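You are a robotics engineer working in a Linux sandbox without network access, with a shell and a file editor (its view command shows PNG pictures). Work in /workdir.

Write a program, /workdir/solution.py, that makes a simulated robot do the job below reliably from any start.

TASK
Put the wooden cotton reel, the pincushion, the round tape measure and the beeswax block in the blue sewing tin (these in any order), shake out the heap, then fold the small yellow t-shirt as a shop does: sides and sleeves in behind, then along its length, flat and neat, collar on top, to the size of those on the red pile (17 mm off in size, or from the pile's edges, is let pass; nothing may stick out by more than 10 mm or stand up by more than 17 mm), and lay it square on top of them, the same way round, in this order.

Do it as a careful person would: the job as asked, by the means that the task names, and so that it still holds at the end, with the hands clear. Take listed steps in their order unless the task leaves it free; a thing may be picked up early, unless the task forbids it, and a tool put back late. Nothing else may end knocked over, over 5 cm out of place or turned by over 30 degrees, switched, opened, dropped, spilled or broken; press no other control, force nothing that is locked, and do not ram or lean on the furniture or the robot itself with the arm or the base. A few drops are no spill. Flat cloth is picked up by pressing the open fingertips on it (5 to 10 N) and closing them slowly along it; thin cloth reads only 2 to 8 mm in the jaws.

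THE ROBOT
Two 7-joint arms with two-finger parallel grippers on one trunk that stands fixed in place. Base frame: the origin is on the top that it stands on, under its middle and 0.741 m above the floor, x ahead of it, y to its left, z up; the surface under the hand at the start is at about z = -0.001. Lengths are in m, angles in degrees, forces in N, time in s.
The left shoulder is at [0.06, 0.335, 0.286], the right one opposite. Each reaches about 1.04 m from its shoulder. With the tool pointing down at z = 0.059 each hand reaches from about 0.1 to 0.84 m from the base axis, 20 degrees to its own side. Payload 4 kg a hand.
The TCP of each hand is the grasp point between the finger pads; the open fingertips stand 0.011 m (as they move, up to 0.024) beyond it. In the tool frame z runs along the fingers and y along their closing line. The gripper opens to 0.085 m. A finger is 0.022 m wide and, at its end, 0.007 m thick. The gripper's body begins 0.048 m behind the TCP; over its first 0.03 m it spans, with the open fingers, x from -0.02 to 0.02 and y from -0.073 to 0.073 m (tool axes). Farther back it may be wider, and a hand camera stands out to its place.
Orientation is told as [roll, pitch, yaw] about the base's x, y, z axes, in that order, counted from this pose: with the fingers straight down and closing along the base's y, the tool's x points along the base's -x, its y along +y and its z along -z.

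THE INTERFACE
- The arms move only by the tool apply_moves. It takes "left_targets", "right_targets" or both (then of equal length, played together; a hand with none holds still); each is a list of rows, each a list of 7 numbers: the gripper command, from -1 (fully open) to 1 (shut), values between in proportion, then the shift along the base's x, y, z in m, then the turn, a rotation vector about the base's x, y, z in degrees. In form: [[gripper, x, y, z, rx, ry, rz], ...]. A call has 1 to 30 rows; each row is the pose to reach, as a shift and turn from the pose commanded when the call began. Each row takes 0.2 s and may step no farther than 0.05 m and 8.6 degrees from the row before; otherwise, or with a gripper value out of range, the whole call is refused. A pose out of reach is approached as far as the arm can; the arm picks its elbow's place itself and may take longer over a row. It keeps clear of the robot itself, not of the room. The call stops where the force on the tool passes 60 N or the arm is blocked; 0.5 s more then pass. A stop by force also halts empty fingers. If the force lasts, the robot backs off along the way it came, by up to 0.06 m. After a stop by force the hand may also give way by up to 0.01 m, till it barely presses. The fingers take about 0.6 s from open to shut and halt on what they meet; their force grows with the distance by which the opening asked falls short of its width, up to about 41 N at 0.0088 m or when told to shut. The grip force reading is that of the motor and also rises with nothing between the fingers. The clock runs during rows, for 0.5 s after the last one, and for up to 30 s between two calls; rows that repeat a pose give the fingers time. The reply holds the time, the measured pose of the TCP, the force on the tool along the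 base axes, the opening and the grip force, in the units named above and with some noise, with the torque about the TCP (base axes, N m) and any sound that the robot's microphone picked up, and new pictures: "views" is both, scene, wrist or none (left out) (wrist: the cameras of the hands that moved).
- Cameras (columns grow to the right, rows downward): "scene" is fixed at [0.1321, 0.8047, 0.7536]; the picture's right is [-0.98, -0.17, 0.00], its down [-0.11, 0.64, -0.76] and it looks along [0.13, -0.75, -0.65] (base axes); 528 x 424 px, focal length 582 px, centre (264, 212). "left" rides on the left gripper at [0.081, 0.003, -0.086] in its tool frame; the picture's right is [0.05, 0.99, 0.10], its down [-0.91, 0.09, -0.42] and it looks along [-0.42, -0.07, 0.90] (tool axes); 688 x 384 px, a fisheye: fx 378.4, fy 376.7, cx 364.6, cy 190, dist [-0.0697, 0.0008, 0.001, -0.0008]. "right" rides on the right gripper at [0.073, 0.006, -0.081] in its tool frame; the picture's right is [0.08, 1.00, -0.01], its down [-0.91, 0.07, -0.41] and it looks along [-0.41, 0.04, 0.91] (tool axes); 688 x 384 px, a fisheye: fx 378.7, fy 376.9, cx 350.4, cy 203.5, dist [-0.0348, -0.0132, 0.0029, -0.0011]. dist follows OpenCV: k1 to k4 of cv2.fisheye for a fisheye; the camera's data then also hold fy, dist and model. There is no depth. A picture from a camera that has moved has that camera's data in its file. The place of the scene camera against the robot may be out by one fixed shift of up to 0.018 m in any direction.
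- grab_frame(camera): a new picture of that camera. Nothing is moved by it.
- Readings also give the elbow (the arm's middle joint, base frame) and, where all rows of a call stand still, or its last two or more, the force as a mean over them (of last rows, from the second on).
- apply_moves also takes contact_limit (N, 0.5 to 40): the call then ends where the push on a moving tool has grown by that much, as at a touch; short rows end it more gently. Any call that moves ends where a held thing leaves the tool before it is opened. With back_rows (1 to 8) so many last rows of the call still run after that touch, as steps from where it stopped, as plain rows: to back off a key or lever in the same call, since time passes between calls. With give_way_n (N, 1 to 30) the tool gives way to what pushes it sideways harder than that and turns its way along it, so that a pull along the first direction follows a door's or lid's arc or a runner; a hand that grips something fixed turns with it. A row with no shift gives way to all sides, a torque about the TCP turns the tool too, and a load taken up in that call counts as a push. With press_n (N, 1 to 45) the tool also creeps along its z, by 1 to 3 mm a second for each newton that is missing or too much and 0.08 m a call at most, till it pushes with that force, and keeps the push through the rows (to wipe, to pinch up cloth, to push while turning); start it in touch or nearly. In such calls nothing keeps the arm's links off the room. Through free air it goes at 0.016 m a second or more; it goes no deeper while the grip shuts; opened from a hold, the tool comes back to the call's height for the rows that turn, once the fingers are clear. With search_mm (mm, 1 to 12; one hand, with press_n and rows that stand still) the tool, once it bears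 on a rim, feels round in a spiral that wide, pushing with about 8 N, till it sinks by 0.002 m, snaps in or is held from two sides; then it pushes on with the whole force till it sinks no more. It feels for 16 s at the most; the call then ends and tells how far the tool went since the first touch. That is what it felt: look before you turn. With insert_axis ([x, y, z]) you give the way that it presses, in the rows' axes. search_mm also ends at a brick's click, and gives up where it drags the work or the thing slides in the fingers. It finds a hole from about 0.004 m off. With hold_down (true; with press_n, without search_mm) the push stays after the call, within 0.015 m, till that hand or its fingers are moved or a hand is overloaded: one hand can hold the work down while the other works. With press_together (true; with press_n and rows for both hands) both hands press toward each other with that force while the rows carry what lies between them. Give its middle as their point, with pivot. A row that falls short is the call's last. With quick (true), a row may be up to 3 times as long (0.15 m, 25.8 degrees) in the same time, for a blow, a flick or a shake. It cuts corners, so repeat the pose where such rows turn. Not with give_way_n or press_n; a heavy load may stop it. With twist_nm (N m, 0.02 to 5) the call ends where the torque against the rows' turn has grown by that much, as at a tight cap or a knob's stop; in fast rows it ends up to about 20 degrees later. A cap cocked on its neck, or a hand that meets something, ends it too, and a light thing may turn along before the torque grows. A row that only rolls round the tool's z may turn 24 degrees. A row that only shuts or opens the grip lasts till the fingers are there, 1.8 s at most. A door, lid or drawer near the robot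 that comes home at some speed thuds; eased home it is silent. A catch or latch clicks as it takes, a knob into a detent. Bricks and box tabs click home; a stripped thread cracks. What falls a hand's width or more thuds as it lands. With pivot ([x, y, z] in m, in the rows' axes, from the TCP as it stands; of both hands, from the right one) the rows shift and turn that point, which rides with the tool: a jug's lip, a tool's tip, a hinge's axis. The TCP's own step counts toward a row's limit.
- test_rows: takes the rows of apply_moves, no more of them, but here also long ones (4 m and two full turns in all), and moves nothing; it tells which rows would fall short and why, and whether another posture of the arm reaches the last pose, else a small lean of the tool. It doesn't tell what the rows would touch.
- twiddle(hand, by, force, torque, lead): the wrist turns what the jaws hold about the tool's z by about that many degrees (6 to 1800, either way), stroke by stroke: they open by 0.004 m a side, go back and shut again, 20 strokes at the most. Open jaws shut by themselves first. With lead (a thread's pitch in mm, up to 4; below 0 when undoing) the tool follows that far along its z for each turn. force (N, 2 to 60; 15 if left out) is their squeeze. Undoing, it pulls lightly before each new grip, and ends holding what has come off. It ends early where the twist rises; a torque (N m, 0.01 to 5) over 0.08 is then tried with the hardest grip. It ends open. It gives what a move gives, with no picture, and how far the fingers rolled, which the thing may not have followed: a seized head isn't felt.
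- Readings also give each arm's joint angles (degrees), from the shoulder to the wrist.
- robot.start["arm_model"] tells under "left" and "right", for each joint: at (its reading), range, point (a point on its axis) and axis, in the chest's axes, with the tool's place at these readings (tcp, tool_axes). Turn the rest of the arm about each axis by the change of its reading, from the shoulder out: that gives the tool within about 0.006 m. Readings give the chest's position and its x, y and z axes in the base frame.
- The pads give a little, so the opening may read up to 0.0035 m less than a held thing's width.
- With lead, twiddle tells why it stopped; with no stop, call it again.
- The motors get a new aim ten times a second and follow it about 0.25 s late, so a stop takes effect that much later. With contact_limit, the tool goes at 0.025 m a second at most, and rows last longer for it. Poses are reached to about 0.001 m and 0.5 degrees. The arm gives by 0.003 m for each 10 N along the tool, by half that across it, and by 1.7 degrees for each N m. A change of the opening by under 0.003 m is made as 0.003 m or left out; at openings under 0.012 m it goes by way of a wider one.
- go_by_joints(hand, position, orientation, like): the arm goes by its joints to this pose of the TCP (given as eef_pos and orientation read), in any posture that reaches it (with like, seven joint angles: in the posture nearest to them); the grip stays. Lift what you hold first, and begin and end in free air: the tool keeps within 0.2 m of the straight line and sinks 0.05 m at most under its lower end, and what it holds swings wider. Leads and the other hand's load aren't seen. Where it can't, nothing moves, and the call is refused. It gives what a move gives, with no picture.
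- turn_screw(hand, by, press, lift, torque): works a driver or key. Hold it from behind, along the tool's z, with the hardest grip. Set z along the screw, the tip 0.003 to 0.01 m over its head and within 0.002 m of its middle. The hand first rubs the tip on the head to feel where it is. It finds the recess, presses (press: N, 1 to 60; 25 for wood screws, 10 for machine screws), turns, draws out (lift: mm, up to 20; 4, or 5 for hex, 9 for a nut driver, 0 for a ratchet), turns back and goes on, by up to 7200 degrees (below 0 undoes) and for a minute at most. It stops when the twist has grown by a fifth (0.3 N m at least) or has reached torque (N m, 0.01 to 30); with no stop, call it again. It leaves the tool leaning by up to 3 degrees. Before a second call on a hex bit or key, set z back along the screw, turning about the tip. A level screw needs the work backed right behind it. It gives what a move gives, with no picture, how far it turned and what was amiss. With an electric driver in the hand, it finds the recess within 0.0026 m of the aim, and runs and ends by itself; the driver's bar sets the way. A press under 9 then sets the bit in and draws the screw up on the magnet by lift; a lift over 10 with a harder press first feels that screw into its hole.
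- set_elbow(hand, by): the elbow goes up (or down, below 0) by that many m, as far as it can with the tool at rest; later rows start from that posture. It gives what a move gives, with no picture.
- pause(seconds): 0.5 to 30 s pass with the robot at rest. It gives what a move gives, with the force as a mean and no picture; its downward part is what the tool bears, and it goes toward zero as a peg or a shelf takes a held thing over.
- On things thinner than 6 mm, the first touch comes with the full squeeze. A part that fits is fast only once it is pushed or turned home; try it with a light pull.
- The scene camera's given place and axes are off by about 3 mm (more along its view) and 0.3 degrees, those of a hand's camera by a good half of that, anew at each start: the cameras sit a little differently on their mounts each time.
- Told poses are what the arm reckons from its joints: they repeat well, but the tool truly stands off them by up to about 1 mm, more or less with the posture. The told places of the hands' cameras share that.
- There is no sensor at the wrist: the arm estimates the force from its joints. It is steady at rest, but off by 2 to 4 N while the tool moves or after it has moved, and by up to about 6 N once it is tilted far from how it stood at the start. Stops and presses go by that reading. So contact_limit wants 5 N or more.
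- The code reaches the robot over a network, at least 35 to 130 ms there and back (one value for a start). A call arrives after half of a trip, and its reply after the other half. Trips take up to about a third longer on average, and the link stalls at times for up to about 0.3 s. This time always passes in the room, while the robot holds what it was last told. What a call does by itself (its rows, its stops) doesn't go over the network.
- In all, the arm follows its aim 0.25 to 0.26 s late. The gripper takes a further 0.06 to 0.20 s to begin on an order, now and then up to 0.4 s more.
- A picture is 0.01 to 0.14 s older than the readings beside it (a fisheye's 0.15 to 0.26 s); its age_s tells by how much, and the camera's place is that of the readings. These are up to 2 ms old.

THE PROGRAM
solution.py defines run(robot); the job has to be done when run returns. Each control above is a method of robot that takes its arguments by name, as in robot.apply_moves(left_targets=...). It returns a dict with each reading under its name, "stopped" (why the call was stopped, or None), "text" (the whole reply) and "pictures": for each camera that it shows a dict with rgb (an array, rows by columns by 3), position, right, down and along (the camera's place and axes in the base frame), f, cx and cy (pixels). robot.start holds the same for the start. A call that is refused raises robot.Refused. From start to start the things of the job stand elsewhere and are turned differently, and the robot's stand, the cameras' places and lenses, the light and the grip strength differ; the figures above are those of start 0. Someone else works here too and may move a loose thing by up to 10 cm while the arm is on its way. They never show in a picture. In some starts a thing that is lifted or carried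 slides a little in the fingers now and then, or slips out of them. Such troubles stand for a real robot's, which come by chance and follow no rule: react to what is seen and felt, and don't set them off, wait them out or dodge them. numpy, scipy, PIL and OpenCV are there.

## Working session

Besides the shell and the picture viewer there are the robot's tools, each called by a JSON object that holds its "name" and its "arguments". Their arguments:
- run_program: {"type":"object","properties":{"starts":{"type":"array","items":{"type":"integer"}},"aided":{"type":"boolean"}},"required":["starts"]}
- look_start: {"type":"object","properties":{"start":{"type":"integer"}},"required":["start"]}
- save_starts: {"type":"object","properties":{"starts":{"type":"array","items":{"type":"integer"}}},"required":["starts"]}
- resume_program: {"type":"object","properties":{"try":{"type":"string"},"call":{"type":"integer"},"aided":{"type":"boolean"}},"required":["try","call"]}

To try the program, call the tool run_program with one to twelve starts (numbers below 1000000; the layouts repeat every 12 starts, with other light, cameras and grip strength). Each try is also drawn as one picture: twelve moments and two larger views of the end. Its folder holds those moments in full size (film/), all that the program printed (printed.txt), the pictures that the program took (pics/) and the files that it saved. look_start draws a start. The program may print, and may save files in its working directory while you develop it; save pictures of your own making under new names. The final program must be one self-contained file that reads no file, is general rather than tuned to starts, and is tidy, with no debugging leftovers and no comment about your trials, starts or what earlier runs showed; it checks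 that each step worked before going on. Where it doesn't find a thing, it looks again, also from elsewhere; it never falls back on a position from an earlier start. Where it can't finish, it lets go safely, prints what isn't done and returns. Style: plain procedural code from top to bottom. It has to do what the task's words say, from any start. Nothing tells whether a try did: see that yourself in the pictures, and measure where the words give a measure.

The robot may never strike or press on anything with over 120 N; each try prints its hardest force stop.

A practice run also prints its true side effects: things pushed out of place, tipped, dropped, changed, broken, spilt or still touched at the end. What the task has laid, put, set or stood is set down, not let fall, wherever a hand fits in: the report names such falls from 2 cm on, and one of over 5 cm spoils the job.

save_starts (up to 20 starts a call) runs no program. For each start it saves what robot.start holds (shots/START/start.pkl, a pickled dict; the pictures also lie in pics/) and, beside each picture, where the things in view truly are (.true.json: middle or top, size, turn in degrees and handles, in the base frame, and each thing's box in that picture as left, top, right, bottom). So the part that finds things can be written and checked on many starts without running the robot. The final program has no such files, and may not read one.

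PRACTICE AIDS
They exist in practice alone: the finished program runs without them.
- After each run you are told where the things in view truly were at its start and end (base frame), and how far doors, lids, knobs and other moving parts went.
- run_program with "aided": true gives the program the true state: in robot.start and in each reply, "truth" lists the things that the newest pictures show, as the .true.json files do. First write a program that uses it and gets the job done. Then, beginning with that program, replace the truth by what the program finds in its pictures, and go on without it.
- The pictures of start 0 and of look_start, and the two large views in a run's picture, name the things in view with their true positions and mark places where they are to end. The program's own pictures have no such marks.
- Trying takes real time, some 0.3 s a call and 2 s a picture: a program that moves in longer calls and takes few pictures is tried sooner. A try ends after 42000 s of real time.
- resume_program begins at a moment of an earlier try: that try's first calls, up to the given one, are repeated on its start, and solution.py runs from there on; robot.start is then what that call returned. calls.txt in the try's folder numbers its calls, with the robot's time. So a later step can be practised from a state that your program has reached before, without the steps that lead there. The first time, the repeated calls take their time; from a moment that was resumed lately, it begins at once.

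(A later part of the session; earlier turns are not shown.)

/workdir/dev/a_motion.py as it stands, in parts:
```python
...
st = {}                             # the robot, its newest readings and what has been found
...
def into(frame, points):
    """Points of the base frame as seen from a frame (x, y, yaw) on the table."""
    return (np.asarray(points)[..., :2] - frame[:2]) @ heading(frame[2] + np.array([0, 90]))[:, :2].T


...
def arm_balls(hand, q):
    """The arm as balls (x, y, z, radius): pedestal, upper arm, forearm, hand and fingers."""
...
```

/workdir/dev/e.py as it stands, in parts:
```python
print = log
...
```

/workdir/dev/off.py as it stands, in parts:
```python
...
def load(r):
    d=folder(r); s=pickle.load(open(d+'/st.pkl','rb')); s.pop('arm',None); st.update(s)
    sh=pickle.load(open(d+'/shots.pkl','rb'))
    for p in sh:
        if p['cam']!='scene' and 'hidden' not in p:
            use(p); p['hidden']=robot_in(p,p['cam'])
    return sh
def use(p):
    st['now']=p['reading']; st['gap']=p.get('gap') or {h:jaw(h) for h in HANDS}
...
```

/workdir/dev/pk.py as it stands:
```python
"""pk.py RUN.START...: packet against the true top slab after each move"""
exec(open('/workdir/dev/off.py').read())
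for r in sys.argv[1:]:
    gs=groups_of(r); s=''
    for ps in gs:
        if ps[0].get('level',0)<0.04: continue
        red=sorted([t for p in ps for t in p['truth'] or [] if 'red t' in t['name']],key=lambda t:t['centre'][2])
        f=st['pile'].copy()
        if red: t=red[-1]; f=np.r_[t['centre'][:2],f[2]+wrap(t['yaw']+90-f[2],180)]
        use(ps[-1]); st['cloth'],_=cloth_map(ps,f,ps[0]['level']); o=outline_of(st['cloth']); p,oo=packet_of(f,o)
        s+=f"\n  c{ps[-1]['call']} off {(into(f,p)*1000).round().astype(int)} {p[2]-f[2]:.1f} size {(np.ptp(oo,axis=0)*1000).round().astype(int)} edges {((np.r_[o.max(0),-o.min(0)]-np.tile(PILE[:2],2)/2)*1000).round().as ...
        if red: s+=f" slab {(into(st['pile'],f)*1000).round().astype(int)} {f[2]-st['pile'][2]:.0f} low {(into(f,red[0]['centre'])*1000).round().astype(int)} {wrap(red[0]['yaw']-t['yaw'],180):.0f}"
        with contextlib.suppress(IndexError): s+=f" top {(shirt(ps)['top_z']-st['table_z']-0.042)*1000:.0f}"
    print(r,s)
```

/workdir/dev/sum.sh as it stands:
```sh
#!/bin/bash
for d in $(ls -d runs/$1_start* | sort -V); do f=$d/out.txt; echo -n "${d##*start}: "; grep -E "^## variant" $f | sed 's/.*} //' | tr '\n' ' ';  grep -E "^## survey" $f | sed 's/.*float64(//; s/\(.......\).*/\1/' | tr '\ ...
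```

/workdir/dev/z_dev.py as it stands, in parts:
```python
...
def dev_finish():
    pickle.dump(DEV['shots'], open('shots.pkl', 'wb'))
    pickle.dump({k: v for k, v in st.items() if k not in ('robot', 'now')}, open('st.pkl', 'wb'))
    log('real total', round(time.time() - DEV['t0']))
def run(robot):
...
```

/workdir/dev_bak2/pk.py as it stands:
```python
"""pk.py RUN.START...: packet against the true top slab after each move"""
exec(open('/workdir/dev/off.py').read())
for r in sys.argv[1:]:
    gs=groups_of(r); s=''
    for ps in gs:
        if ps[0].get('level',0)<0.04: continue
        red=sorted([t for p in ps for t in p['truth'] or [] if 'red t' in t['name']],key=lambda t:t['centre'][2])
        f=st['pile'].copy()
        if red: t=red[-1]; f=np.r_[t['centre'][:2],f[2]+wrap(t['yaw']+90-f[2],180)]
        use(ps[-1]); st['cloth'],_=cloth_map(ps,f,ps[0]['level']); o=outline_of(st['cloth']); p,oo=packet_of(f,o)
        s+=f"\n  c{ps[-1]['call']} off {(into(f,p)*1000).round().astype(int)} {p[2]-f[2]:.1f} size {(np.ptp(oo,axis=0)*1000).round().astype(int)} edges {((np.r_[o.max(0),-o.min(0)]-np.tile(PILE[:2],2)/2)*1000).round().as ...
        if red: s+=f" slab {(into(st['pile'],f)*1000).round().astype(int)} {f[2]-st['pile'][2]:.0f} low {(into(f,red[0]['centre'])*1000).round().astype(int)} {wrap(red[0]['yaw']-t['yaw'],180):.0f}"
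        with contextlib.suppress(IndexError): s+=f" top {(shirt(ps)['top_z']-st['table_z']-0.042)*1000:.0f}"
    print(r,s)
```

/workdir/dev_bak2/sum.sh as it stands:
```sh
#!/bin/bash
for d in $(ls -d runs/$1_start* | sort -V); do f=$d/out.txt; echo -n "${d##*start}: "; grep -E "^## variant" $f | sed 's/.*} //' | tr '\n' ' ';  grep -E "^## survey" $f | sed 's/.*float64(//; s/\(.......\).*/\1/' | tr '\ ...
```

{"name": "run_program", "arguments": {"starts": [0,2,4,5,6,7,9,11,16,19,28,31], "aided": true}}

```text
start 0: the program ran to its end; ended at 538 s after 207 calls; force stops 0; side effects: none; picture: runs/032_start0/film.png
truly, at the start (base frame, m): wooden cotton reel middle [0.423, 0.25, 0.031], turned 168.0 degrees; blue sewing tin inside top [0.415, 0.13, 0.014], turned 97.0 degrees; pincushion middle [0.454, 0.296, 0.03], turned 8.0 degrees; round tape measure middle [0.363, 0.304, 0.019], turned -3.0 degrees; beeswax block middle [0.333, 0.249, 0.02], turned 60.0 degrees; small yellow t-shirt middle [0.125, 0.166, 0.031], its own corners (two of the hem, then the upper outer ends) [[0.135, 0.086, 0.001], [0.121, 0.158, 0.001], [0.223, 0.223, 0.0], [0.051, 0.104, 0.0]], the middle of its top edge [0.142, 0.253, 0.005], 21% lying open; blue sewing tin middle [0.415, 0.13, 0.028], turned 97.0 degrees; mending board middle [0.407, 0.199, 0.005], turned -83.0 degrees; folded red t-shirt middle [0.081, 0.527, 0.031], turned -99.0 degrees; dark willow basket middle [0.402, -0.233, 0.037], turned 14.0 degrees; folded red t-shirt middle [0.08, 0.523, 0.009], turned -101.0 degrees
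truly, at the end (base frame, m): wooden cotton reel middle [0.697, -0.163, 0.024], turned 82.0 degrees; blue sewing tin inside top [0.655, -0.135, 0.003], turned 10.0 degrees; pincushion middle [0.682, -0.098, 0.023], turned -78.0 degrees; round tape measure middle [0.623, -0.109, 0.012], turned -90.0 degrees; beeswax block middle [0.634, -0.178, 0.013], turned 12.0 degrees; small yellow t-shirt middle [0.383, 0.469, 0.031], its own corners (two of the hem, then the upper outer ends) [[0.456, 0.523, 0.023], [0.423, 0.495, 0.069], [0.336, 0.481, 0.036], [0.411, 0.486, 0.028]], the middle of its top edge [0.391, 0.534, 0.067], 16% lying open; mending board middle [0.407, 0.199, 0.005], turned -83.0 degrees; folded red t-shirt middle [0.065, 0.528, 0.031], turned -99.0 degrees; folded red t-shirt middle [0.077, 0.521, 0.009], turned -101.0 degrees

start 2: the program ran to its end; ended at 446 s after 188 calls; force stops 0; side effects: none; picture: runs/032_start2/film.png
truly, at the start (base frame, m): wooden cotton reel middle [0.481, 0.24, 0.025], turned 55.0 degrees; blue sewing tin inside top [0.45, 0.138, 0.008], turned -84.0 degrees; pincushion middle [0.45, 0.32, 0.024], turned -138.0 degrees; round tape measure middle [0.371, 0.301, 0.013], turned 22.0 degrees; beeswax block middle [0.368, 0.236, 0.014], turned 25.0 degrees; small yellow t-shirt middle [0.153, 0.093, 0.024], its own corners (two of the hem, then the upper outer ends) [[0.177, 0.015, -0.006], [0.151, 0.084, -0.006], [0.242, 0.165, -0.006], [0.091, 0.02, -0.006]], the middle of its top edge [0.155, 0.182, -0.002], 21% lying open; blue sewing tin middle [0.45, 0.138, 0.021], turned -84.0 degrees; mending board middle [0.439, 0.198, -0.002], turned -78.0 degrees; dark willow basket middle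 [0.403, -0.25, 0.03], turned -20.0 degrees; blue shorts middle [0.331, 0.847, 0.044], its own corners (two of the hem, then the upper outer ends) [[0.353, 0.905, 0.014], [0.255, 0.852, 0.014], [0.232, 0.868, 0.038], [0.342, 0.947, 0.017]], the middle of its top edge [0.247, 0.827, 0.058], 20% lying open
truly, at the end (base frame, m): wooden cotton reel middle [0.537, 0.856, 0.018], turned 141.0 degrees; blue sewing tin inside top [0.572, 0.822, -0.003], turned 3.0 degrees; pincushion middle [0.607, 0.793, 0.017], turned -52.0 degrees; round tape measure middle [0.537, 0.787, 0.006], turned 108.0 degrees; beeswax block middle [0.6, 0.862, 0.007], turned 92.0 degrees; small yellow t-shirt middle [0.435, 0.164, 0.005], its own corners (two of the hem, then the upper outer ends) [[0.277, 0.392, 0.005], [0.454, 0.226, 0.015], [0.371, -0.074, 0.0], [0.58, 0.313, -0.006]], the middle of its top edge [0.585, 0.069, -0.006], 69% lying open; mending board middle [0.43, 0.194, -0.002], turned -76.0 degrees; folded red t-shirt middle [0.128, 0.543, 0.024], turned -96.0 degrees; folded red t-shirt middle [0.129, 0.531, 0.003], turned -98.0 degrees

start 4: the program ran to its end; ended at 625 s after 232 calls; force stops 0; side effects: none; picture: runs/032_start4/film.png
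truly, at the start (base frame, m): wooden cotton reel middle [0.48, -0.374, 0.026], turned -80.0 degrees; blue sewing tin inside top [0.448, -0.483, 0.009], turned 88.0 degrees; pincushion middle [0.503, -0.293, 0.025], turned -141.0 degrees; round tape measure middle [0.422, -0.298, 0.014], turned -178.0 degrees; beeswax block middle [0.394, -0.371, 0.015], turned -83.0 degrees; small yellow t-shirt middle [0.158, -0.46, 0.026], its own corners (two of the hem, then the upper outer ends) [[0.159, -0.541, -0.004], [0.154, -0.467, -0.005], [0.263, -0.415, -0.005], [0.078, -0.513, -0.005]], the middle of its top edge [0.184, -0.375, 0.0], 21% lying open; blue sewing tin middle [0.448, -0.483, 0.023], turned 88.0 degrees; mending board middle [0.45, -0.413, 0.0], turned -92.0 degrees; blue shorts middle [0.388, 0.218, 0.046], its own corners (two of the hem, then the upper outer ends) [[0.399, 0.28, 0.015], [0.312, 0.209, 0.015], [0.286, 0.221, 0.04], [0.38, 0.319, 0.019]], the middle of its top edge [0.309, 0.184, 0.059], 19% lying open; folded red t-shirt middle [0.201, -0.106, 0.025], turned -79.0 degrees
truly, at the end (base frame, m): wooden cotton reel middle [0.607, -0.829, 0.019], turned -168.0 degrees; blue sewing tin inside top [0.581, -0.793, -0.002], turned -1.0 degrees; pincushion middle [0.611, -0.759, 0.018], turned 130.0 degrees; round tape measure middle [0.541, -0.76, 0.007], turned 94.0 degrees; beeswax block middle [0.542, -0.827, 0.008], turned 179.0 degrees; small yellow t-shirt middle [0.458, -0.141, 0.023], its own corners (two of the hem, then the upper outer ends) [[0.375, -0.217, 0.0], [0.449, -0.171, 0.006], [0.489, -0.149, 0.007], [0.437, -0.112, -0.005]], the middle of its top edge [0.51, -0.158, -0.004], 18% lying open; folded red t-shirt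 middle [0.2, -0.107, 0.025], turned -79.0 degrees; folded red t-shirt middle [0.205, -0.105, 0.004], turned -80.0 degrees

start 5: the program ran to its end; ended at 568 s after 218 calls; force stops 0; side effects: none; picture: runs/032_start5/film.png
truly, at the start (base frame, m): wooden cotton reel middle [0.493, 0.154, 0.031], turned 51.0 degrees; blue sewing tin inside top [0.452, 0.039, 0.014], turned 84.0 degrees; pincushion middle [0.533, 0.203, 0.03], turned 24.0 degrees; round tape measure middle [0.419, 0.219, 0.019], turned 4.0 degrees; beeswax block middle [0.435, 0.147, 0.02], turned -155.0 degrees; small yellow t-shirt middle [0.152, 0.1, 0.03], its own corners (two of the hem, then the upper outer ends) [[0.172, 0.021, 0.0], [0.15, 0.092, 0.0], [0.243, 0.169, 0.0], [0.087, 0.03, 0.0]], the middle of its top edge [0.158, 0.189, 0.005], 21% lying open; blue sewing tin middle [0.452, 0.039, 0.027], turned 84.0 degrees; mending board middle [0.459, 0.108, 0.004], turned -96.0 degrees; dark willow basket middle [0.339, -0.324, 0.036], turned -1.0 degrees; folded red t-shirt middle [0.179, 0.505, 0.03], turned -104.0 degrees; folded red t-shirt middle [0.179, 0.497, 0.009], turned -105.0 degrees
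truly, at the end (base frame, m): wooden cotton reel middle [0.411, 0.015, 0.035], turned 96.0 degrees; blue sewing tin inside top [0.45, 0.042, 0.014], turned 84.0 degrees; pincushion middle [0.478, 0.01, 0.034], turned 23.0 degrees; round tape measure middle [0.486, 0.07, 0.023], turned 3.0 degrees; beeswax block middle [0.419, 0.079, 0.024], turned 174.0 degrees; small yellow t-shirt middle [0.119, 0.518, 0.054], its own corners (two of the hem, then the upper outer ends) [[0.202, 0.495, 0.057], [0.195, 0.464, 0.051], [0.092, 0.486, 0.056], [0.147, 0.503, 0.058]], the middle of its top edge [0.21, 0.469, 0.049], 26% lying open; blue sewing tin middle [0.45, 0.042, 0.027], turned 84.0 degrees; mending board middle [0.449, 0.107, 0.004], turned -98.0 degrees; folded red t-shirt middle [0.142, 0.512, 0.03], turned -102.0 degrees; folded red t-shirt middle [0.166, 0.499, 0.009], turned -104.0 degrees; dark willow basket middle [0.339, -0.324, 0.036], turned -1.0 degrees

start 6: the program ran to its end; ended at 491 s after 177 calls; force stops 0; side effects: none; picture: runs/032_start6/film.png
truly, at the start (base frame, m): wooden cotton reel middle [0.471, 0.147, 0.023], turned 156.0 degrees; blue sewing tin inside top [0.478, 0.024, 0.006], turned 124.0 degrees; pincushion middle [0.439, 0.198, 0.022], turned 138.0 degrees; round tape measure middle [0.38, 0.166, 0.011], turned 160.0 degrees; beeswax block middle [0.386, 0.081, 0.012], turned -141.0 degrees; small yellow t-shirt middle [0.184, 0.113, 0.023], its own corners (two of the hem, then the upper outer ends) [[0.181, 0.032, -0.007], [0.18, 0.105, -0.007], [0.292, 0.151, -0.008], [0.102, 0.064, -0.008]], the middle of its top edge [0.217, 0.196, -0.004], 21% lying open; blue sewing tin middle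 [0.478, 0.024, 0.02], turned 124.0 degrees; mending board middle [0.452, 0.078, -0.003], turned -67.0 degrees; blue shorts middle [0.444, 0.724, 0.043], its own corners (two of the hem, then the upper outer ends) [[0.507, 0.717, 0.012], [0.43, 0.798, 0.012], [0.44, 0.825, 0.037], [0.544, 0.738, 0.016]], the middle of its top edge [0.405, 0.8, 0.056], 20% lying open; dark willow basket middle [0.297, -0.299, 0.029], turned -14.0 degrees; wicker basket middle [0.437, 0.73, 0.029], turned -57.0 degrees; folded red t-shirt middle [0.171, 0.513, 0.022], turned -82.0 degrees; folded red t-shirt middle [0.176, 0.515, 0.001], turned -84.0 degrees
truly, at the end (base frame, m): wooden cotton reel middle [0.491, 0.071, 0.027], turned 157.0 degrees; blue sewing tin inside top [0.48, 0.025, 0.006], turned 125.0 degrees; pincushion middle [0.435, 0.034, 0.026], turned 94.0 degrees; round tape measure middle [0.473, -0.017, 0.015], turned 161.0 degrees; beeswax block middle [0.527, 0.02, 0.016], turned -145.0 degrees; small yellow t-shirt middle [0.129, 0.498, 0.044], its own corners (two of the hem, then the upper outer ends) [[0.187, 0.535, 0.041], [0.198, 0.473, 0.042], [0.151, 0.46, 0.049], [0.154, 0.585, 0.042]], the middle of its top edge [0.26, 0.493, 0.034], 29% lying open; blue sewing tin middle [0.48, 0.025, 0.02], turned 125.0 degrees; mending board middle [0.451, 0.077, -0.003], turned -67.0 degrees; folded red t-shirt middle [0.161, 0.515, 0.022], turned -79.0 degrees; folded red t-shirt middle [0.174, 0.515, 0.001], turned -84.0 degrees

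start 7: the program ran to its end; ended at 612 s after 244 calls; force stops 0; side effects: none; picture: runs/032_start7/film.png
truly, at the start (base frame, m): wooden cotton reel middle [0.332, 0.143, 0.026], turned 35.0 degrees; blue sewing tin inside top [0.395, 0.043, 0.009], turned 142.0 degrees; pincushion middle [0.247, 0.173, 0.025], turned 81.0 degrees; round tape measure middle [0.21, 0.102, 0.014], turned 67.0 degrees; beeswax block middle [0.285, 0.079, 0.015], turned -70.0 degrees; small yellow t-shirt middle [0.171, -0.161, 0.026], its own corners (two of the hem, then the upper outer ends) [[0.237, -0.208, -0.004], [0.174, -0.169, -0.004], [0.196, -0.05, -0.005], [0.167, -0.257, -0.005]], the middle of its top edge [0.117, -0.091, 0.0], 21% lying open; blue sewing tin middle [0.395, 0.043, 0.023], turned 142.0 degrees; dark willow basket middle [0.517, -0.305, 0.032], turned 36.0 degrees; mending board middle [0.33, 0.077, 0.0], turned -33.0 degrees
truly, at the end (base frame, m): wooden cotton reel middle [0.285, 0.419, 0.019], turned -21.0 degrees; blue sewing tin inside top [0.243, 0.384, -0.002], turned 84.0 degrees; pincushion middle [0.217, 0.422, 0.018], turned 23.0 degrees; round tape measure middle [0.211, 0.36, 0.007], turned 9.0 degrees; beeswax block middle [0.279, 0.355, 0.008], turned -96.0 degrees; small yellow t-shirt middle [-0.137, 0.096, 0.043], its own corners (two of the hem, then the upper outer ends) [[-0.111, 0.158, 0.041], [-0.073, 0.101, 0.046], [-0.053, 0.051, 0.041], [-0.206, 0.172, 0.049]], the middle of its top edge [-0.047, 0.187, 0.038], 27% lying open; folded red t-shirt middle [-0.11, 0.15, 0.026], turned -42.0 degrees; blue shorts middle [-0.23, 0.429, 0.046], its own corners (two of the hem, then the upper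 outer ends) [[-0.21, 0.488, 0.016], [-0.305, 0.43, 0.016], [-0.33, 0.446, 0.04], [-0.223, 0.53, 0.019]], the middle of its top edge [-0.313, 0.406, 0.06], 19% lying open

start 9: the program ran to its end; ended at 412 s after 185 calls; force stops 0; side effects: none; picture: runs/032_start9/film.png
truly, at the start (base frame, m): wooden cotton reel middle [0.418, 0.3, 0.023], turned 77.0 degrees; blue sewing tin inside top [0.415, 0.177, 0.006], turned 111.0 degrees; pincushion middle [0.396, 0.352, 0.022], turned 87.0 degrees; round tape measure middle [0.289, 0.313, 0.011], turned -104.0 degrees; beeswax block middle [0.313, 0.256, 0.012], turned -174.0 degrees; small yellow t-shirt middle [0.102, 0.154, 0.023], its own corners (two of the hem, then the upper outer ends) [[0.108, 0.073, -0.007], [0.098, 0.146, -0.008], [0.204, 0.205, -0.008], [0.026, 0.096, -0.008]], the middle of its top edge [0.124, 0.24, -0.004], 21% lying open; blue sewing tin middle [0.415, 0.177, 0.02], turned 111.0 degrees; dark willow basket middle [0.348, -0.216, 0.029], turned -11.0 degrees; mending board middle [0.386, 0.233, -0.003], turned -65.0 degrees
truly, at the end (base frame, m): wooden cotton reel middle [0.377, 0.926, 0.016], turned 66.0 degrees; blue sewing tin inside top [0.348, 0.884, -0.005], turned 101.0 degrees; pincushion middle [0.311, 0.912, 0.015], turned 77.0 degrees; round tape measure middle [0.326, 0.85, 0.004], turned -114.0 degrees; beeswax block middle [0.391, 0.863, 0.005], turned -168.0 degrees; small yellow t-shirt middle [0.329, 0.167, 0.005], its own corners (two of the hem, then the upper outer ends) [[0.207, 0.398, 0.003], [0.405, 0.336, 0.004], [0.432, 0.002, 0.011], [0.459, 0.251, 0.01]], the middle of its top edge [0.396, 0.002, 0.008], 48%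 lying open; mending board middle [0.385, 0.233, -0.003], turned -65.0 degrees; folded red t-shirt middle [-0.009, 0.503, 0.022], turned -77.0 degrees; folded red t-shirt middle [-0.005, 0.5, 0.001], turned -78.0 degrees

start 11: the program ran to its end; ended at 633 s after 214 calls; force stops 0; side effects: none; picture: runs/032_start11/film.png
truly, at the start (base frame, m): wooden cotton reel middle [0.36, 0.068, 0.026], turned -79.0 degrees; blue sewing tin inside top [0.39, -0.043, 0.009], turned -46.0 degrees; pincushion middle [0.321, 0.126, 0.025], turned -8.0 degrees; round tape measure middle [0.247, 0.062, 0.014], turned 72.0 degrees; beeswax block middle [0.304, 0.023, 0.015], turned 53.0 degrees; small yellow t-shirt middle [0.094, -0.114, 0.026], its own corners (two of the hem, then the upper outer ends) [[0.133, -0.186, -0.005], [0.094, -0.123, -0.005], [0.167, -0.026, -0.005], [0.048, -0.198, -0.005]], the middle of its top edge [0.079, -0.027, 0.0], 21% lying open; dark willow basket middle [0.471, -0.372, 0.032], turned 4.0 degrees; blue sewing tin middle [0.39, -0.043, 0.023], turned -46.0 degrees; mending board middle [0.352, 0.013, 0.0], turned -48.0 degrees
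truly, at the end (base frame, m): wooden cotton reel middle [0.232, 0.508, 0.019], turned -136.0 degrees; blue sewing tin inside top [0.193, 0.483, -0.002], turned -101.0 degrees; pincushion middle [0.169, 0.527, 0.018], turned -62.0 degrees; round tape measure middle [0.161, 0.46, 0.007], turned 16.0 degrees; beeswax block middle [0.226, 0.449, 0.008], turned -11.0 degrees; small yellow t-shirt middle [0.278, 0.263, 0.024], its own corners (two of the hem, then the upper outer ends) [[0.253, 0.201, -0.003], [0.323, 0.219, 0.002], [0.318, 0.253, 0.004], [0.272, 0.293, -0.005]], the middle of its top edge [0.342, 0.268, -0.004], 17% lying open; blue sewing tin middle [0.193, 0.483, 0.012], turned -101.0 degrees; folded red t-shirt middle [-0.09, 0.145, 0.025], turned -23.0 degrees; folded red t-shirt middle [-0.073, 0.164, 0.004], turned -47.0 degrees

start 16: the program ran to its end; ended at 429 s after 155 calls; force stops 0; side effects: none; picture: runs/032_start16/film.png
truly, at the start (base frame, m): wooden cotton reel middle [0.48, -0.374, 0.022], turned -80.0 degrees; blue sewing tin inside top [0.448, -0.483, 0.005], turned 88.0 degrees; pincushion middle [0.503, -0.293, 0.021], turned -141.0 degrees; round tape measure middle [0.422, -0.298, 0.01], turned -178.0 degrees; beeswax block middle [0.394, -0.371, 0.011], turned -83.0 degrees; small yellow t-shirt middle [0.158, -0.46, 0.022], its own corners (two of the hem, then the upper outer ends) [[0.159, -0.541, -0.008], [0.154, -0.467, -0.008], [0.263, -0.415, -0.009], [0.078, -0.513, -0.009]], the middle of its top edge [0.184, -0.375, -0.004], 21% lying open; blue sewing tin middle [0.448, -0.483, 0.019], turned 88.0 degrees; blue shorts middle [0.388, 0.218, 0.042], its own corners (two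 of the hem, then the upper outer ends) [[0.399, 0.28, 0.011], [0.312, 0.209, 0.012], [0.286, 0.221, 0.036], [0.38, 0.319, 0.015]], the middle of its top edge [0.309, 0.184, 0.055], 19% lying open; mending board middle [0.45, -0.413, -0.004], turned -92.0 degrees; wicker basket middle [0.38, 0.212, 0.028], turned 29.0 degrees; folded red t-shirt middle [0.201, -0.106, 0.021], turned -79.0 degrees; dark willow basket middle [0.284, -0.821, 0.028], turned 0.0 degrees
truly, at the end (base frame, m): wooden cotton reel middle [0.594, -0.806, 0.015], turned -169.0 degrees; blue sewing tin inside top [0.559, -0.771, -0.006], turned -1.0 degrees; pincushion middle [0.593, -0.739, 0.014], turned 131.0 degrees; round tape measure middle [0.526, -0.738, 0.003], turned 94.0 degrees; beeswax block middle [0.531, -0.806, 0.004], turned 179.0 degrees; small yellow t-shirt middle [0.453, -0.498, 0.013], its own corners (two of the hem, then the upper outer ends) [[0.628, -0.37, 0.008], [0.355, -0.334, 0.009], [0.345, -0.563, -0.001], [0.534, -0.651, -0.009]], the middle of its top edge [0.456, -0.532, 0.003], 51% lying open; folded red t-shirt middle [0.201, -0.106, 0.021], turned -79.0 degrees; folded red t-shirt middle [0.205, -0.105, 0.0], turned -80.0 degrees; mending board middle [0.45, -0.413, -0.004], turned -92.0 degrees; blue shorts middle [0.388, 0.218, 0.042], its own corners (two of the hem, then the upper outer ends) [[0.399, 0.28, 0.011], [0.312, 0.209, 0.012], [0.286, 0.221, 0.036], [0.38, 0.319, 0.015]], the middle of its top edge [0.309, 0.184, 0.055], 19% lying open; wicker basket middle [0.38, 0.212, 0.028], turned 29.0 degrees

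start 19: the program ran to its end; ended at 143 s after 61 calls; force stops 0; side effects: pressed on bench lamp with the arm or base; picture: runs/032_start19/film.png
truly, at the start (base frame, m): wooden cotton reel middle [0.332, 0.143, 0.023], turned 35.0 degrees; blue sewing tin inside top [0.395, 0.043, 0.006], turned 142.0 degrees; pincushion middle [0.247, 0.173, 0.022], turned 81.0 degrees; round tape measure middle [0.21, 0.102, 0.011], turned 67.0 degrees; beeswax block middle [0.285, 0.079, 0.012], turned -70.0 degrees; small yellow t-shirt middle [0.171, -0.161, 0.022], its own corners (two of the hem, then the upper outer ends) [[0.237, -0.208, -0.008], [0.174, -0.169, -0.008], [0.196, -0.05, -0.008], [0.167, -0.257, -0.008]], the middle of its top edge [0.117, -0.091, -0.004], 21% lying open; blue sewing tin middle [0.395, 0.043, 0.019], turned 142.0 degrees; mending board middle [0.33, 0.077, -0.004], turned -33.0 degrees; dark willow basket middle [0.517, -0.305, 0.028], turned 36.0 degrees
truly, at the end (base frame, m): wooden cotton reel middle [0.393, 0.091, 0.027], turned 37.0 degrees; blue sewing tin inside top [0.395, 0.043, 0.006], turned 142.0 degrees; pincushion middle [0.35, 0.039, 0.026], turned 80.0 degrees; round tape measure middle [0.398, 0.002, 0.015], turned 66.0 degrees; beeswax block middle [0.285, 0.079, 0.012], turned -70.0 degrees; small yellow t-shirt middle [0.171, -0.161, 0.022], its own corners (two of the hem, then the upper outer ends) [[0.237, -0.208, -0.008], [0.174, -0.169, -0.008], [0.196, -0.05, -0.008], [0.167, -0.257, -0.008]], the middle of its top edge [0.117, -0.091, -0.004], 21% lying open; blue sewing tin middle [0.395, 0.043, 0.019], turned 142.0 degrees; dark willow basket middle [0.517, -0.305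, 0.028], turned 36.0 degrees; folded red t-shirt middle [-0.11, 0.15, 0.022], turned -42.0 degrees; mending board middle [0.33, 0.077, -0.004], turned -33.0 degrees; folded red t-shirt middle [-0.107, 0.154, 0.001], turned -43.0 degrees; blue shorts middle [-0.23, 0.429, 0.042], its own corners (two of the hem, then the upper outer ends) [[-0.21, 0.488, 0.012], [-0.305, 0.43, 0.012], [-0.33, 0.446, 0.036], [-0.223, 0.53, 0.015]], the middle of its top edge [-0.313, 0.406, 0.056], 19% lying open

start 28: the program ran to its end; ended at 485 s after 185 calls; force stops 0; side effects: none; picture: runs/032_start28/film.png
truly, at the start (base frame, m): wooden cotton reel middle [0.48, -0.374, 0.031], turned -80.0 degrees; blue sewing tin inside top [0.448, -0.483, 0.014], turned 88.0 degrees; pincushion middle [0.503, -0.293, 0.03], turned -141.0 degrees; round tape measure middle [0.422, -0.298, 0.019], turned -178.0 degrees; beeswax block middle [0.394, -0.371, 0.02], turned -83.0 degrees; small yellow t-shirt middle [0.158, -0.46, 0.03], its own corners (two of the hem, then the upper outer ends) [[0.159, -0.541, 0.0], [0.154, -0.467, 0.0], [0.263, -0.415, 0.0], [0.078, -0.513, 0.0]], the middle of its top edge [0.184, -0.375, 0.004], 21% lying open; blue sewing tin middle [0.448, -0.483, 0.027], turned 88.0 degrees; folded red t-shirt middle [0.201, -0.106, 0.03], turned -79.0 degrees; folded red t-shirt middle [0.205, -0.105, 0.009], turned -80.0 degrees; mending board middle [0.45, -0.413, 0.004], turned -92.0 degrees; blue shorts middle [0.388, 0.218, 0.051], its own corners (two of the hem, then the upper outer ends) [[0.399, 0.28, 0.02], [0.312, 0.209, 0.02], [0.286, 0.221, 0.044], [0.38, 0.319, 0.023]], the middle of its top edge [0.309, 0.184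, 0.064], 19% lying open; wicker basket middle [0.38, 0.212, 0.036], turned 29.0 degrees
truly, at the end (base frame, m): wooden cotton reel middle [0.625, -0.836, 0.024], turned -168.0 degrees; blue sewing tin inside top [0.591, -0.799, 0.003], turned -1.0 degrees; pincushion middle [0.562, -0.767, 0.023], turned 145.0 degrees; round tape measure middle [0.625, -0.768, 0.012], turned 94.0 degrees; beeswax block middle [0.563, -0.837, 0.013], turned 180.0 degrees; small yellow t-shirt middle [0.482, -0.407, 0.013], its own corners (two of the hem, then the upper outer ends) [[0.392, -0.152, 0.001], [0.532, -0.362, 0.012], [0.357, -0.652, 0.008], [0.642, -0.304, 0.0]], the middle of its top edge [0.59, -0.541, 0.001], 66% lying open; mending board middle [0.45, -0.413, 0.004], turned -92.0 degrees; folded red t-shirt middle [0.201, -0.106, 0.03], turned -79.0 degrees; folded red t-shirt middle [0.205, -0.105, 0.009], turned -80.0 degrees

start 31: the program ran to its end; ended at 636 s after 264 calls; force stops 0; side effects: none; picture: runs/032_start31/film.png
truly, at the start (base frame, m): wooden cotton reel middle [0.331, 0.143, 0.031], turned 35.0 degrees; blue sewing tin inside top [0.395, 0.043, 0.014], turned 142.0 degrees; pincushion middle [0.247, 0.173, 0.03], turned 81.0 degrees; round tape measure middle [0.21, 0.102, 0.019], turned 67.0 degrees; beeswax block middle [0.285, 0.079, 0.02], turned -70.0 degrees; small yellow t-shirt middle [0.171, -0.161, 0.031], its own corners (two of the hem, then the upper outer ends) [[0.237, -0.208, 0.0], [0.174, -0.169, 0.0], [0.196, -0.05, 0.0], [0.167, -0.257, 0.0]], the middle of its top edge [0.117, -0.091, 0.005], 21% lying open; blue sewing tin middle [0.395, 0.043, 0.027], turned 142.0 degrees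; mending board middle [0.33, 0.077, 0.004], turned -33.0 degrees
truly, at the end (base frame, m): wooden cotton reel middle [0.271, 0.429, 0.024], turned -15.0 degrees; blue sewing tin inside top [0.229, 0.392, 0.003], turned 85.0 degrees; pincushion middle [0.186, 0.431, 0.023], turned 22.0 degrees; round tape measure middle [0.186, 0.365, 0.012], turned 6.0 degrees; beeswax block middle [0.256, 0.364, 0.013], turned -100.0 degrees; small yellow t-shirt middle [-0.028, 0.188, 0.038], its own corners (two of the hem, then the upper outer ends) [[0.066, 0.221, 0.009], [0.045, 0.155, 0.009], [0.023, 0.194, 0.012], [-0.03, 0.136, 0.054]], the middle of its top edge [0.052, 0.167, 0.006], 25% lying open; folded red t-shirt middle [-0.123, 0.147, 0.03], turned -31.0 degrees; folded red t-shirt middle [-0.108, 0.154, 0.009], turned -43.0 degrees; blue shorts middle [-0.23, 0.429, 0.051], its own corners (two of the hem, then the upper outer ends) [[-0.21, 0.488, 0.02], [-0.305, 0.43, 0.02], [-0.33, 0.446, 0.044], [-0.223, 0.53, 0.024]], the middle of its top edge [-0.313, 0.406, 0.064], 19% lying open; wicker basket middle [-0.238, 0.424, 0.036], turned 21.0 degrees
```

```bash
cd /workdir; dev/sum.sh 032 600 | sed 's/real total/\nreal/g' | cut -c1-640
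```

```text
0: (0, -0.001) -0.0005 ov 0.87;ov 0.94;ov 0.87;ov 0.83;ov 0.89;ov 0.87;ov 0.79;AGAIN: the folded shirt is out of shape;ov 0.0;ov 0.0;ov 0.0;AGAIN: the yellow shirt is not to be seen;ov 0.03;ov 0.0;ov 0.03; put_shirt_away;<run_path>.Failed: the shirt could not be folded;
real 2148;
2: (2, -0.007) -0.0088 ov 0.91;ov 0.93;AGAIN: a side is not folded in straight;ov 0.55;ov 0.49;ov 0.73;ov 0.69;AGAIN: the shirt is still tangled;ov 0.7;ov 0.89; put_shirt_away;<run_path>.Failed: the shirt could not be folded;
real 1602;
4: (4, -0.006) -0.0051 ov 0.9;ov 0.97;cost 43 fold;ov 0.86;ov 0.81;ov 0.83;ov 0.74;AGAIN: the folded shirt is out of shape;ov 0.0;ov 0.0;ov 0.0;AGAIN: the yellow shirt is not to be seen;ov 0.07;ov 0.02;ov 0.02; put_shirt_away;<run_path>.Failed: the shirt could not be folded;
real 2406;
5: (5, -0.001) -0.0006 ov 0.9;ov 0.92;ov 0.89;ov 0.8;ov 0.87;ov 0.85;ov 0.86;ov 0.86;
real 2058;
6: (6, -0.009) -0.0086 ov 0.87;ov 0.95;ov 0.88;ov 0.89;ov 0.89;
real 1775;
7: (7, -0.006) -0.0056 ov 0.91;ov 0.94;ov 0.86;ov 0.88;ov 0.89;ov 0.9;cost 1012 lay_on_pile;AGAIN: the arms do not reach;ov 0.0;ov 0.0;ov 0.0;AGAIN: an arm has no room for its move;ov 0.0;ov 0.0;ov 0.0; put_shirt_away;<run_path>.Failed: the shirt could not be folded;
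real 2192;
9: (9, -0.009) -0.0087 ov 0.85;ov 0.91;AGAIN: the fingers find no cloth;ov 0.55;ov 0.5;ov 0.71;ov 0.52;AGAIN: the shirt is still tangled;ov 0.51;ov 0.55;ov 0.38; put_shirt_away;<run_path>.Failed: the shirt could not be folded;
real 1750;
11: (11, -0.006) -0.0056 ov 0.9;ov 0.95;ov 0.91;ov 0.8;ov 0.71;AGAIN: the folded shirt is out of shape;ov 0.0;ov 0.0;ov 0.0;AGAIN: the yellow shirt is not to be seen;ov 0.13;ov 0.04;ov 0.03; put_shirt_away;<run_path>.Failed: the shirt could not be folded;
real 2308;
16: (16, -0.01) -0.0096 ov 0.61;AGAIN: the shirt is still tangled;ov 0.61;ov 0.64;ov 0.64;ov 0.35;AGAIN: the shirt is still tangled;ov 0.35;ov 0.47;ov 0.32; put_shirt_away;<run_path>.Failed: the shirt could not be folded;
real 1859;
19: (19, -0.009) -0.0091  fill_tin; put_in_tin; begin; begin; arrive; go_to_posture;<run_path>.Failed: the left arm was stopped on its way;
real 124;
28: (28, -0.001) -0.0010 ov 0.88;ov 0.96;AGAIN: the fingers find no cloth;ov 0.47;ov 0.39;ov 0.73;ov 0.72;AGAIN: the shirt is still tangled;ov 0.72;ov 0.85; put_shirt_away;<run_path>.Failed: the shirt could not be folded;
real 1850;
31: (31, -0.001) -0.0014 ov 0.9;ov 0.95;ov 0.83;ov 0.77;AGAIN: the folded shirt is out of shape;ov 0.0;ov 0.0;ov 0.0;AGAIN: the fingers find no cloth;ov 0.0;ov 0.0;ov 0.0; put_shirt_away;<run_path>.Failed: the shirt could not be folded;
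real 2136;
```

```bash
cd /workdir && python3 dev/pk.py 032.0 032.4 032.5 032.6 032.7 032.11 032.31; cat dev/sc.py
```

```text
032.0 
  c155 off [ 52 -11] 2.3 size [229 189] edges [ 50  -7 -48   8] slab [-18   0] -1 low [14 -6] -1 top 40
  c162 off [-6 15] 5.7 size [234 195] edges [ -3  24  11 -19] slab [-18   0] -1 low [14 -6] -1 top 41
  c169 off [-27  19] -8.2 size [233 199] edges [-27  20  33  -7] slab [-18   0] -1 low [14 -6] -1 top 38
  c176 off [-39  21] 4.1 size [216 201] edges [-48  27  39 -19] slab [-15  -3] 0 low [13 -5] -2 top 41
032.4 
  c175 off [27 -6] 5.2 size [225 229] edges [ 18  22 -28  22] slab [2 0] -2 low [5 0] -1 top 38
  c185 off [-22  -5] -8.0 size [227 220] edges [-23   4  28  25] slab [2 0] -2 low [5 0] -1 top 39
  c197 off [-46 -15] 10.4 size [194 215] edges [-61   8  35  24] slab [3 0] -2 low [4 0] -1 top 40
032.5 
  c161 off [65 -2] 2.2 size [217 190] edges [ 58   4 -68   2] slab [-37   0] 1 low [27 -8] -2 top 34
  c170 off [34 -6] -11.7 size [219 187] edges [ 31   6 -30  16] slab [-37   0] 1 low [27 -8] -2 top 36
  c180 off [ 33 -11] -11.5 size [222 189] edges [ 24  -3 -30  18] slab [-36   1] 1 low [26 -8] -2 top 36
  c189 off [  9 -10] 6.3 size [221 198] edges [ 9  2 -9 11] slab [-36   1] 1 low [26 -8] -2 top 40
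  c198 off [-16   0] -6.0 size [226 195] edges [-27   4  20   8] slab [-36   1] 1 low [26 -8] -2 top 41
032.6 
  c151 off [17 12] -20.0 size [237 195] edges [28 36  2 22] slab [-6  4] 3 low [13 -2] -5 top 37
  c158 off [-22  -6] -1.9 size [247 194] edges [-14  -8  33  16] slab [-6  4] 3 low [13 -2] -5 top 36
032.7 
  c177 off [ 71 -18] -5.3 size [256 269] edges [ 72  22 -53  57] slab [2 1] -0 low [4 1] -1 top 34
  c186 off [ 7 28] -9.7 size [263 203] edges [ 16  44   9 -16] slab [2 1] -0 low [4 1] -1 top 35
  c202 off [-29  -7] -5.3 size [248 212] edges [-21   2  41  22] slab [2 1] -0 low [4 1] -1 top 32
032.11 
  c172 off [ 65 -10] -3.9 size [202 258] edges [ 33  18 -70  48] slab [-13  14] 12 low [ 13 -15] -13 top 35
  c179 off [40 41] 2.4 size [234 210] edges [ 33  32 -30 -16] slab [-30 -12] 25 low [24 -8] -24 top 44
032.31 
  c197 off [ 93 -51] 7.7 size [232 232] edges [ 80 -22 -66  74] slab [-10   8] 10 low [14 -9] -12 top 40
"""sc.py reach scale cN run.start[:i,j] : maps at each see_cloth"""
exec(open('/workdir/dev/off.py').read())
import re
reach,scale=float(sys.argv[1]),float(sys.argv[2]); ims=[];names=[];cols=None; dflt=''
for a in sys.argv[3:]:
    if a.startswith('c'): cols=int(a[1:]); continue
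    if a.startswith(':'): dflt=a[1:]; continue
    r,_,ix=a.partition(':'); ix=ix or dflt; sh=load(r); groups=[]; cur=[]
    for l in open(folder(r)+'/out.txt'):
        if ' apply ' in l or l.startswith('## see_pile'): cur=[]
        m=re.search(r'snap#(\d+)',l)
        if m: cur.append(sh[int(m[1])])
        if l.startswith('## see_cloth') and cur: groups.append(cur); cur=[]
    for i in ([int(x) for x in ix.split(',')] if ix else range(len(groups))):
        if i>=len(groups) or -i>len(groups): ims.append(None); names.append(''); continue
        ps=groups[i]; lv=ps[0].get('level',0.008); fr=st['pile'].copy() if lv>0.04 else st['place'].copy()
        o=outline_of(cv2.morphologyEx((from_above(ps,yellowness,fr,0.5,lv)[0]>0.25).astype(np.uint8),cv2.MORPH_OPEN,disc(5)))
        if o is not None and lv<0.04: fr[:2]=out_of(fr,(o.min(0)+o.max(0))/2)[:2]
        CELL=0.002/scale; im=np.ascontiguousarray(rgb_map(ps,fr,reach,lv)[::-1,::-1]); n=len(im); px=lambda p:((reach-into(fr,p)[:,::-1])/CELL).astype(np.int32)
        for k in np.arange(0,2*reach,0.05): cv2.line(im,(int(k/CELL),n-6),(int(k/CELL),n),(255,255,255),1)
        if lv>0.04: cv2.polylines(im,[px(out_of(fr,CORNERS))],1,(255,255,255))
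        for t in [x for p in ps for x in p['truth'] or [] if 'yellow' in x['name']][:1]:
            for c in px(t['own_corners']+[t['neck']]): cv2.circle(im,tuple(c.tolist()),2,(255,0,0),-1)
            cv2.putText(im,f"{t['top_z']-st['table_z']-0.042*(lv>0.04):.3f} {t['lies_open']}",(3,n-10),0,0.4,(255,255,255),1)
        CELL=0.002; ims.append(im); names.append(f'{r}:{i} c{ps[-1]["call"]}')
z=0*next(i for i in ims if i is not None)
tiles([z if i is None else i for i in ims],cols,names)
```

```bash
cd /workdir && tail -32 runs/032_start19/out.txt | cut -c1-220
```

```text
[61] snap#13 left  top 0.101 open 0.21 own [[0.237, -0.208, -0.008], [0.174, -0.169, -0.008], [0.196, -0.05, -0.008], [0.167, -0.257, -0.008]] neck [0.117, -0.091, -0.004]
Traceback (most recent call last):
  File "solution.py", line 1597, in run
    try: main()
         ~~~~^^
  File "solution.py", line 1659, in main
    try: job()
         ~~~^^
  File "solution.py", line 1540, in job
    fill_tin()
    ~~~~~~~~^^
  File "solution.py", line 1645, in g
    r = f(*a, **k); log('##', name, 'call', DEV['n'], show(r)); keep(); return r
  File "solution.py", line 948, in fill_tin
    put_in_tin(name, *choose_grip(name, tried.count(name)))
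    ~~~~~~~~~~^^^^^^^^^^^^^^^^^^^^^^^^^^^^^^^^^^^^^^^^^^^^^
  File "solution.py", line 933, in put_in_tin
    begin(best)
    ~~~~~^^^^^^
  File "solution.py", line 1650, in begin
    try: _begin(best)
         ~~~~~~^^^^^^
  File "solution.py", line 492, in begin
    if arrive(second) and (there or arrive(first)):
       ~~~~~~^^^^^^^^
  File "solution.py", line 485, in arrive
    return go_to_posture(hand, best['q'][hand][0])
  File "solution.py", line 463, in go_to_posture
    raise Failed('the %s arm was stopped on its way' % hand)
<run_path>.Failed: the left arm was stopped on its way

real total 124
```

```bash
cd /workdir && grep -vE "snap" runs/032_start19/out.txt | grep -B12 -A6 -m1 "!!" | cut -c1-260; echo; grep -n "!!" runs/032_start19/out.txt | cut -c1-250; grep -rn -i "lamp" runs/*/out.txt | head; grep -rl -i lamp shots | head -3
```

```text
[44] apply 1s t 104.2 +1.3 | r [0.33  0.144 0.068] lean 0 gap 0.0459 F [-1.9, 0.6, 0.1] q [60, 44, 1, 82, -1, 54, -98]
[45] apply 2s t 107.2 +3.0 | r [0.329 0.144 0.008] lean 0 gap 0.0459 F [-0.4, 1.1, 1.6] q [61, 49, 1, 85, -1, 46, -98]
[46] apply 2s t 108.9 +1.7 | r [0.329 0.144 0.008] lean 0 gap 0.0307 F [-0.4, 1.0, 2.2] q [61, 49, 1, 85, -1, 46, -98]
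[47] apply 2s t 111.0 +2.1 | r [0.391 0.094 0.06 ] lean 0 gap 0.0307 F [-1.1, 1.2, -0.6] q [52, 44, 0, 84, 0, 52, -90]
[48] apply 2s t 113.5 +2.5 | r [0.391 0.093 0.012] lean 0 gap 0.0307 F [-3.1, -0.5, 2.4] q [52, 48, 0, 86, 0, 45, -90]
[49] apply 1s t 114.8 +1.3 | r [0.391 0.093 0.012] lean 0 gap 0.0466 F [-2.5, -0.6, 1.0] q [52, 48, 0, 86, 0, 45, -90]
[50] apply 1s t 116.3 +1.5 | r [0.391 0.093 0.152] lean 0 gap 0.0466 F [-0.3, 0.4, 0.3] q [52, 37, 0, 78, 0, 65, -90]
[51] go_by 3s t 120.8 +4.5 | r [0.355 0.046 0.302] lean 4 gap 0.0466 F [-1.2, 0.4, 0.2] q [52, 26, 1, 69, -2, 89, -160]
## see_things call 52 [  0.349   0.04    0.      0.397   0.006   0.      0.392   0.093   0.      0.286   0.08  110.   ]
[53] go_by 2s t 124.4 +3.6 cpu 1.3 | r [ 0.363 -0.156  0.291] lean 0 gap 0.0466 F [-1.3, 0.3, 0.2] q [33, 6, 4, 98, -1, 76, -149]
[54] go_by 4s t 131.4 +7.0 | l [0.204 0.336 0.255] lean 10 gap 0.0851 F [0.9, 0.3, -0.3] q [2, -13, 8, 124, -1, 79, 18]
[55] go_by 2s t 133.9 +2.5 | l [0.254 0.298 0.235] lean 7 gap 0.0851 F [-1.3, 2.7, 0.3] q [16, -6, 7, 122, 0, 71, 19]
    !! the left upper arm leant on something, up to 238 N
    !! stopped (left hand): the arm was blocked (upper arm on something outside); the commanded pose is now the measured one
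goal {'left': (array([ 47.572,  14.292,   0.   , 117.941,   0.002,  47.77 ,  22.425]), array([0.286, 0.08 , 0.149]))} [array([ 15.6,  -6.4,   7.2, 122.4,  -0.2,  71. ,  18.8]), array([  32.9,    6.4,    3.6,   98.3,   -0.6,   75.6, -149.1])]
[56] go_by 3s t 139.2 +5.3 | l [-0.062  0.146  0.378] lean 6 gap 0.0851 F [0.7, -0.4, -0.5] q [115, -18, -3, 104, -3, 88, -40]
    !! the left upper arm leant on something, up to 10 N
[58] apply 1s t 140.6 +1.4 | l [0.017 0.161 0.378] lean 7 gap 0.0851 F [-0.9, -0.3, -1.0] q [114, -24, 9, 107, 0, 92, -27]
[60] apply 1s t 142.4 +1.8 | l [-0.078  0.224  0.378] lean 7 gap 0.0851 F [1.1, 0.1, -0.2] q [113, -26, -14, 107, -7, 92, -47]

62:    !! the left upper arm leant on something, up to 238 N
63:    !! stopped (left hand): the arm was blocked (upper arm on something outside); the commanded pose is now the measured one
66:    !! the left upper arm leant on something, up to 10 N
shots/68/start.pkl
shots/11/start.pkl
shots/16/start.pkl
```

View /workdir/runs/032_start19/film.png

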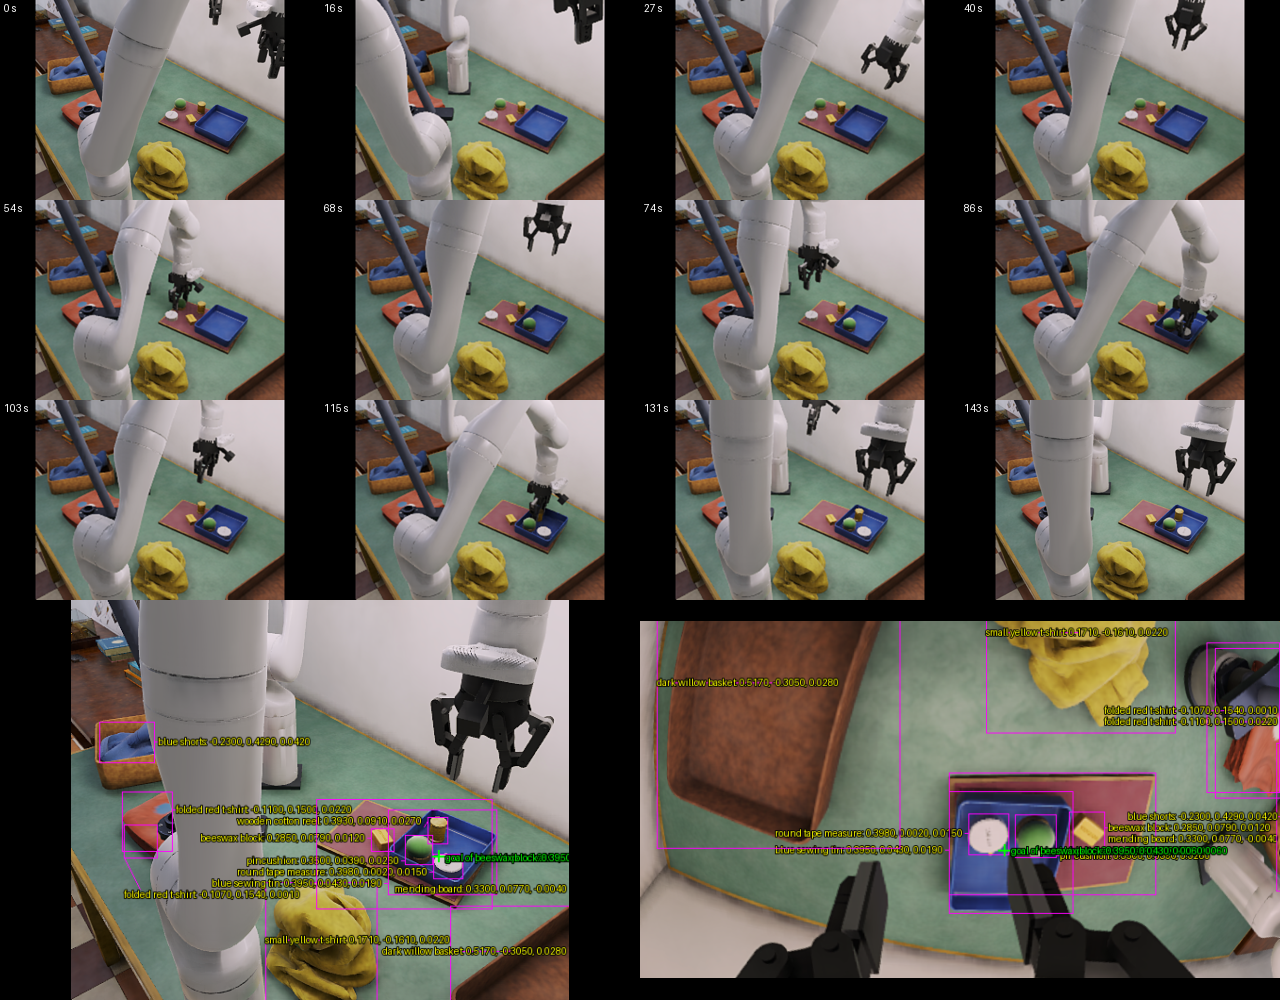

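```bash
cd /workdir && grep -rh -i "lamp" shots/*/pics/*.true.json start0 2>/dev/null | cut -c1-100 | head -3; python3 - <<'E'
exec(open('/workdir/dev/off.py').read())
s=pickle.load(open('shots/11/start.pkl','rb'))
print([k for k in s], 'lamp' in s['text'].lower())
names=set()
for f in glob.glob('shots/*/pics/*.true.json'):
    for t in json.load(open(f))['things']: names.add(t['name'])
print(names)
sh=load('032.19'); use(sh[-1])
for q in ([2,-13,8,124,-1,79,18],[15.6,-6.4,7.2,122.4,0,71,18.8]):
    b=arm_balls('left',np.array(q,float)); print(np.c_[into(st['table'],b[5:12]),b[5:12,2]-st['table_z'],b[5:12,3]])
print(st['table'])
E
```

```text
['stopped', 'text', 't', 'left_eef_pos', 'left_orientation', 'left_ft_force', 'left_ft_torque', 'left_finger_gap', 'left_gripper_force', 'left_joint angles', 'left_elbow', 'right_eef_pos', 'right_orientation', 'right_ft_force', 'right_ft_torque', 'right_finger_gap', 'right_gripper_force', 'right_joint angles', 'right_elbow', 'chest position', 'chest axes', 'pictures', 'arm_model'] False
{'beeswax block', 'dark willow basket', 'mending board', 'round tape measure', 'blue sewing tin', 'blue shorts', 'wooden cotton reel', 'folded red t-shirt', 'wicker basket', 'blue sewing tin inside', 'pincushion', 'small yellow t-shirt'}
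[[1.011 0.325 0.377 0.058]
 [1.025 0.338 0.459 0.05 ]
 [1.038 0.352 0.541 0.05 ]
 [1.051 0.365 0.623 0.055]
 [1.064 0.378 0.705 0.062]
 [1.022 0.319 0.677 0.054]
 [0.979 0.259 0.649 0.046]]
[[1.006 0.316 0.379 0.058]
 [1.014 0.32  0.462 0.05 ]
 [1.023 0.325 0.546 0.05 ]
 [1.031 0.329 0.63  0.055]
 [1.039 0.333 0.713 0.062]
 [0.985 0.288 0.679 0.054]
 [0.931 0.242 0.644 0.046]]
[  0.935  -0.242 129.5  ]
```

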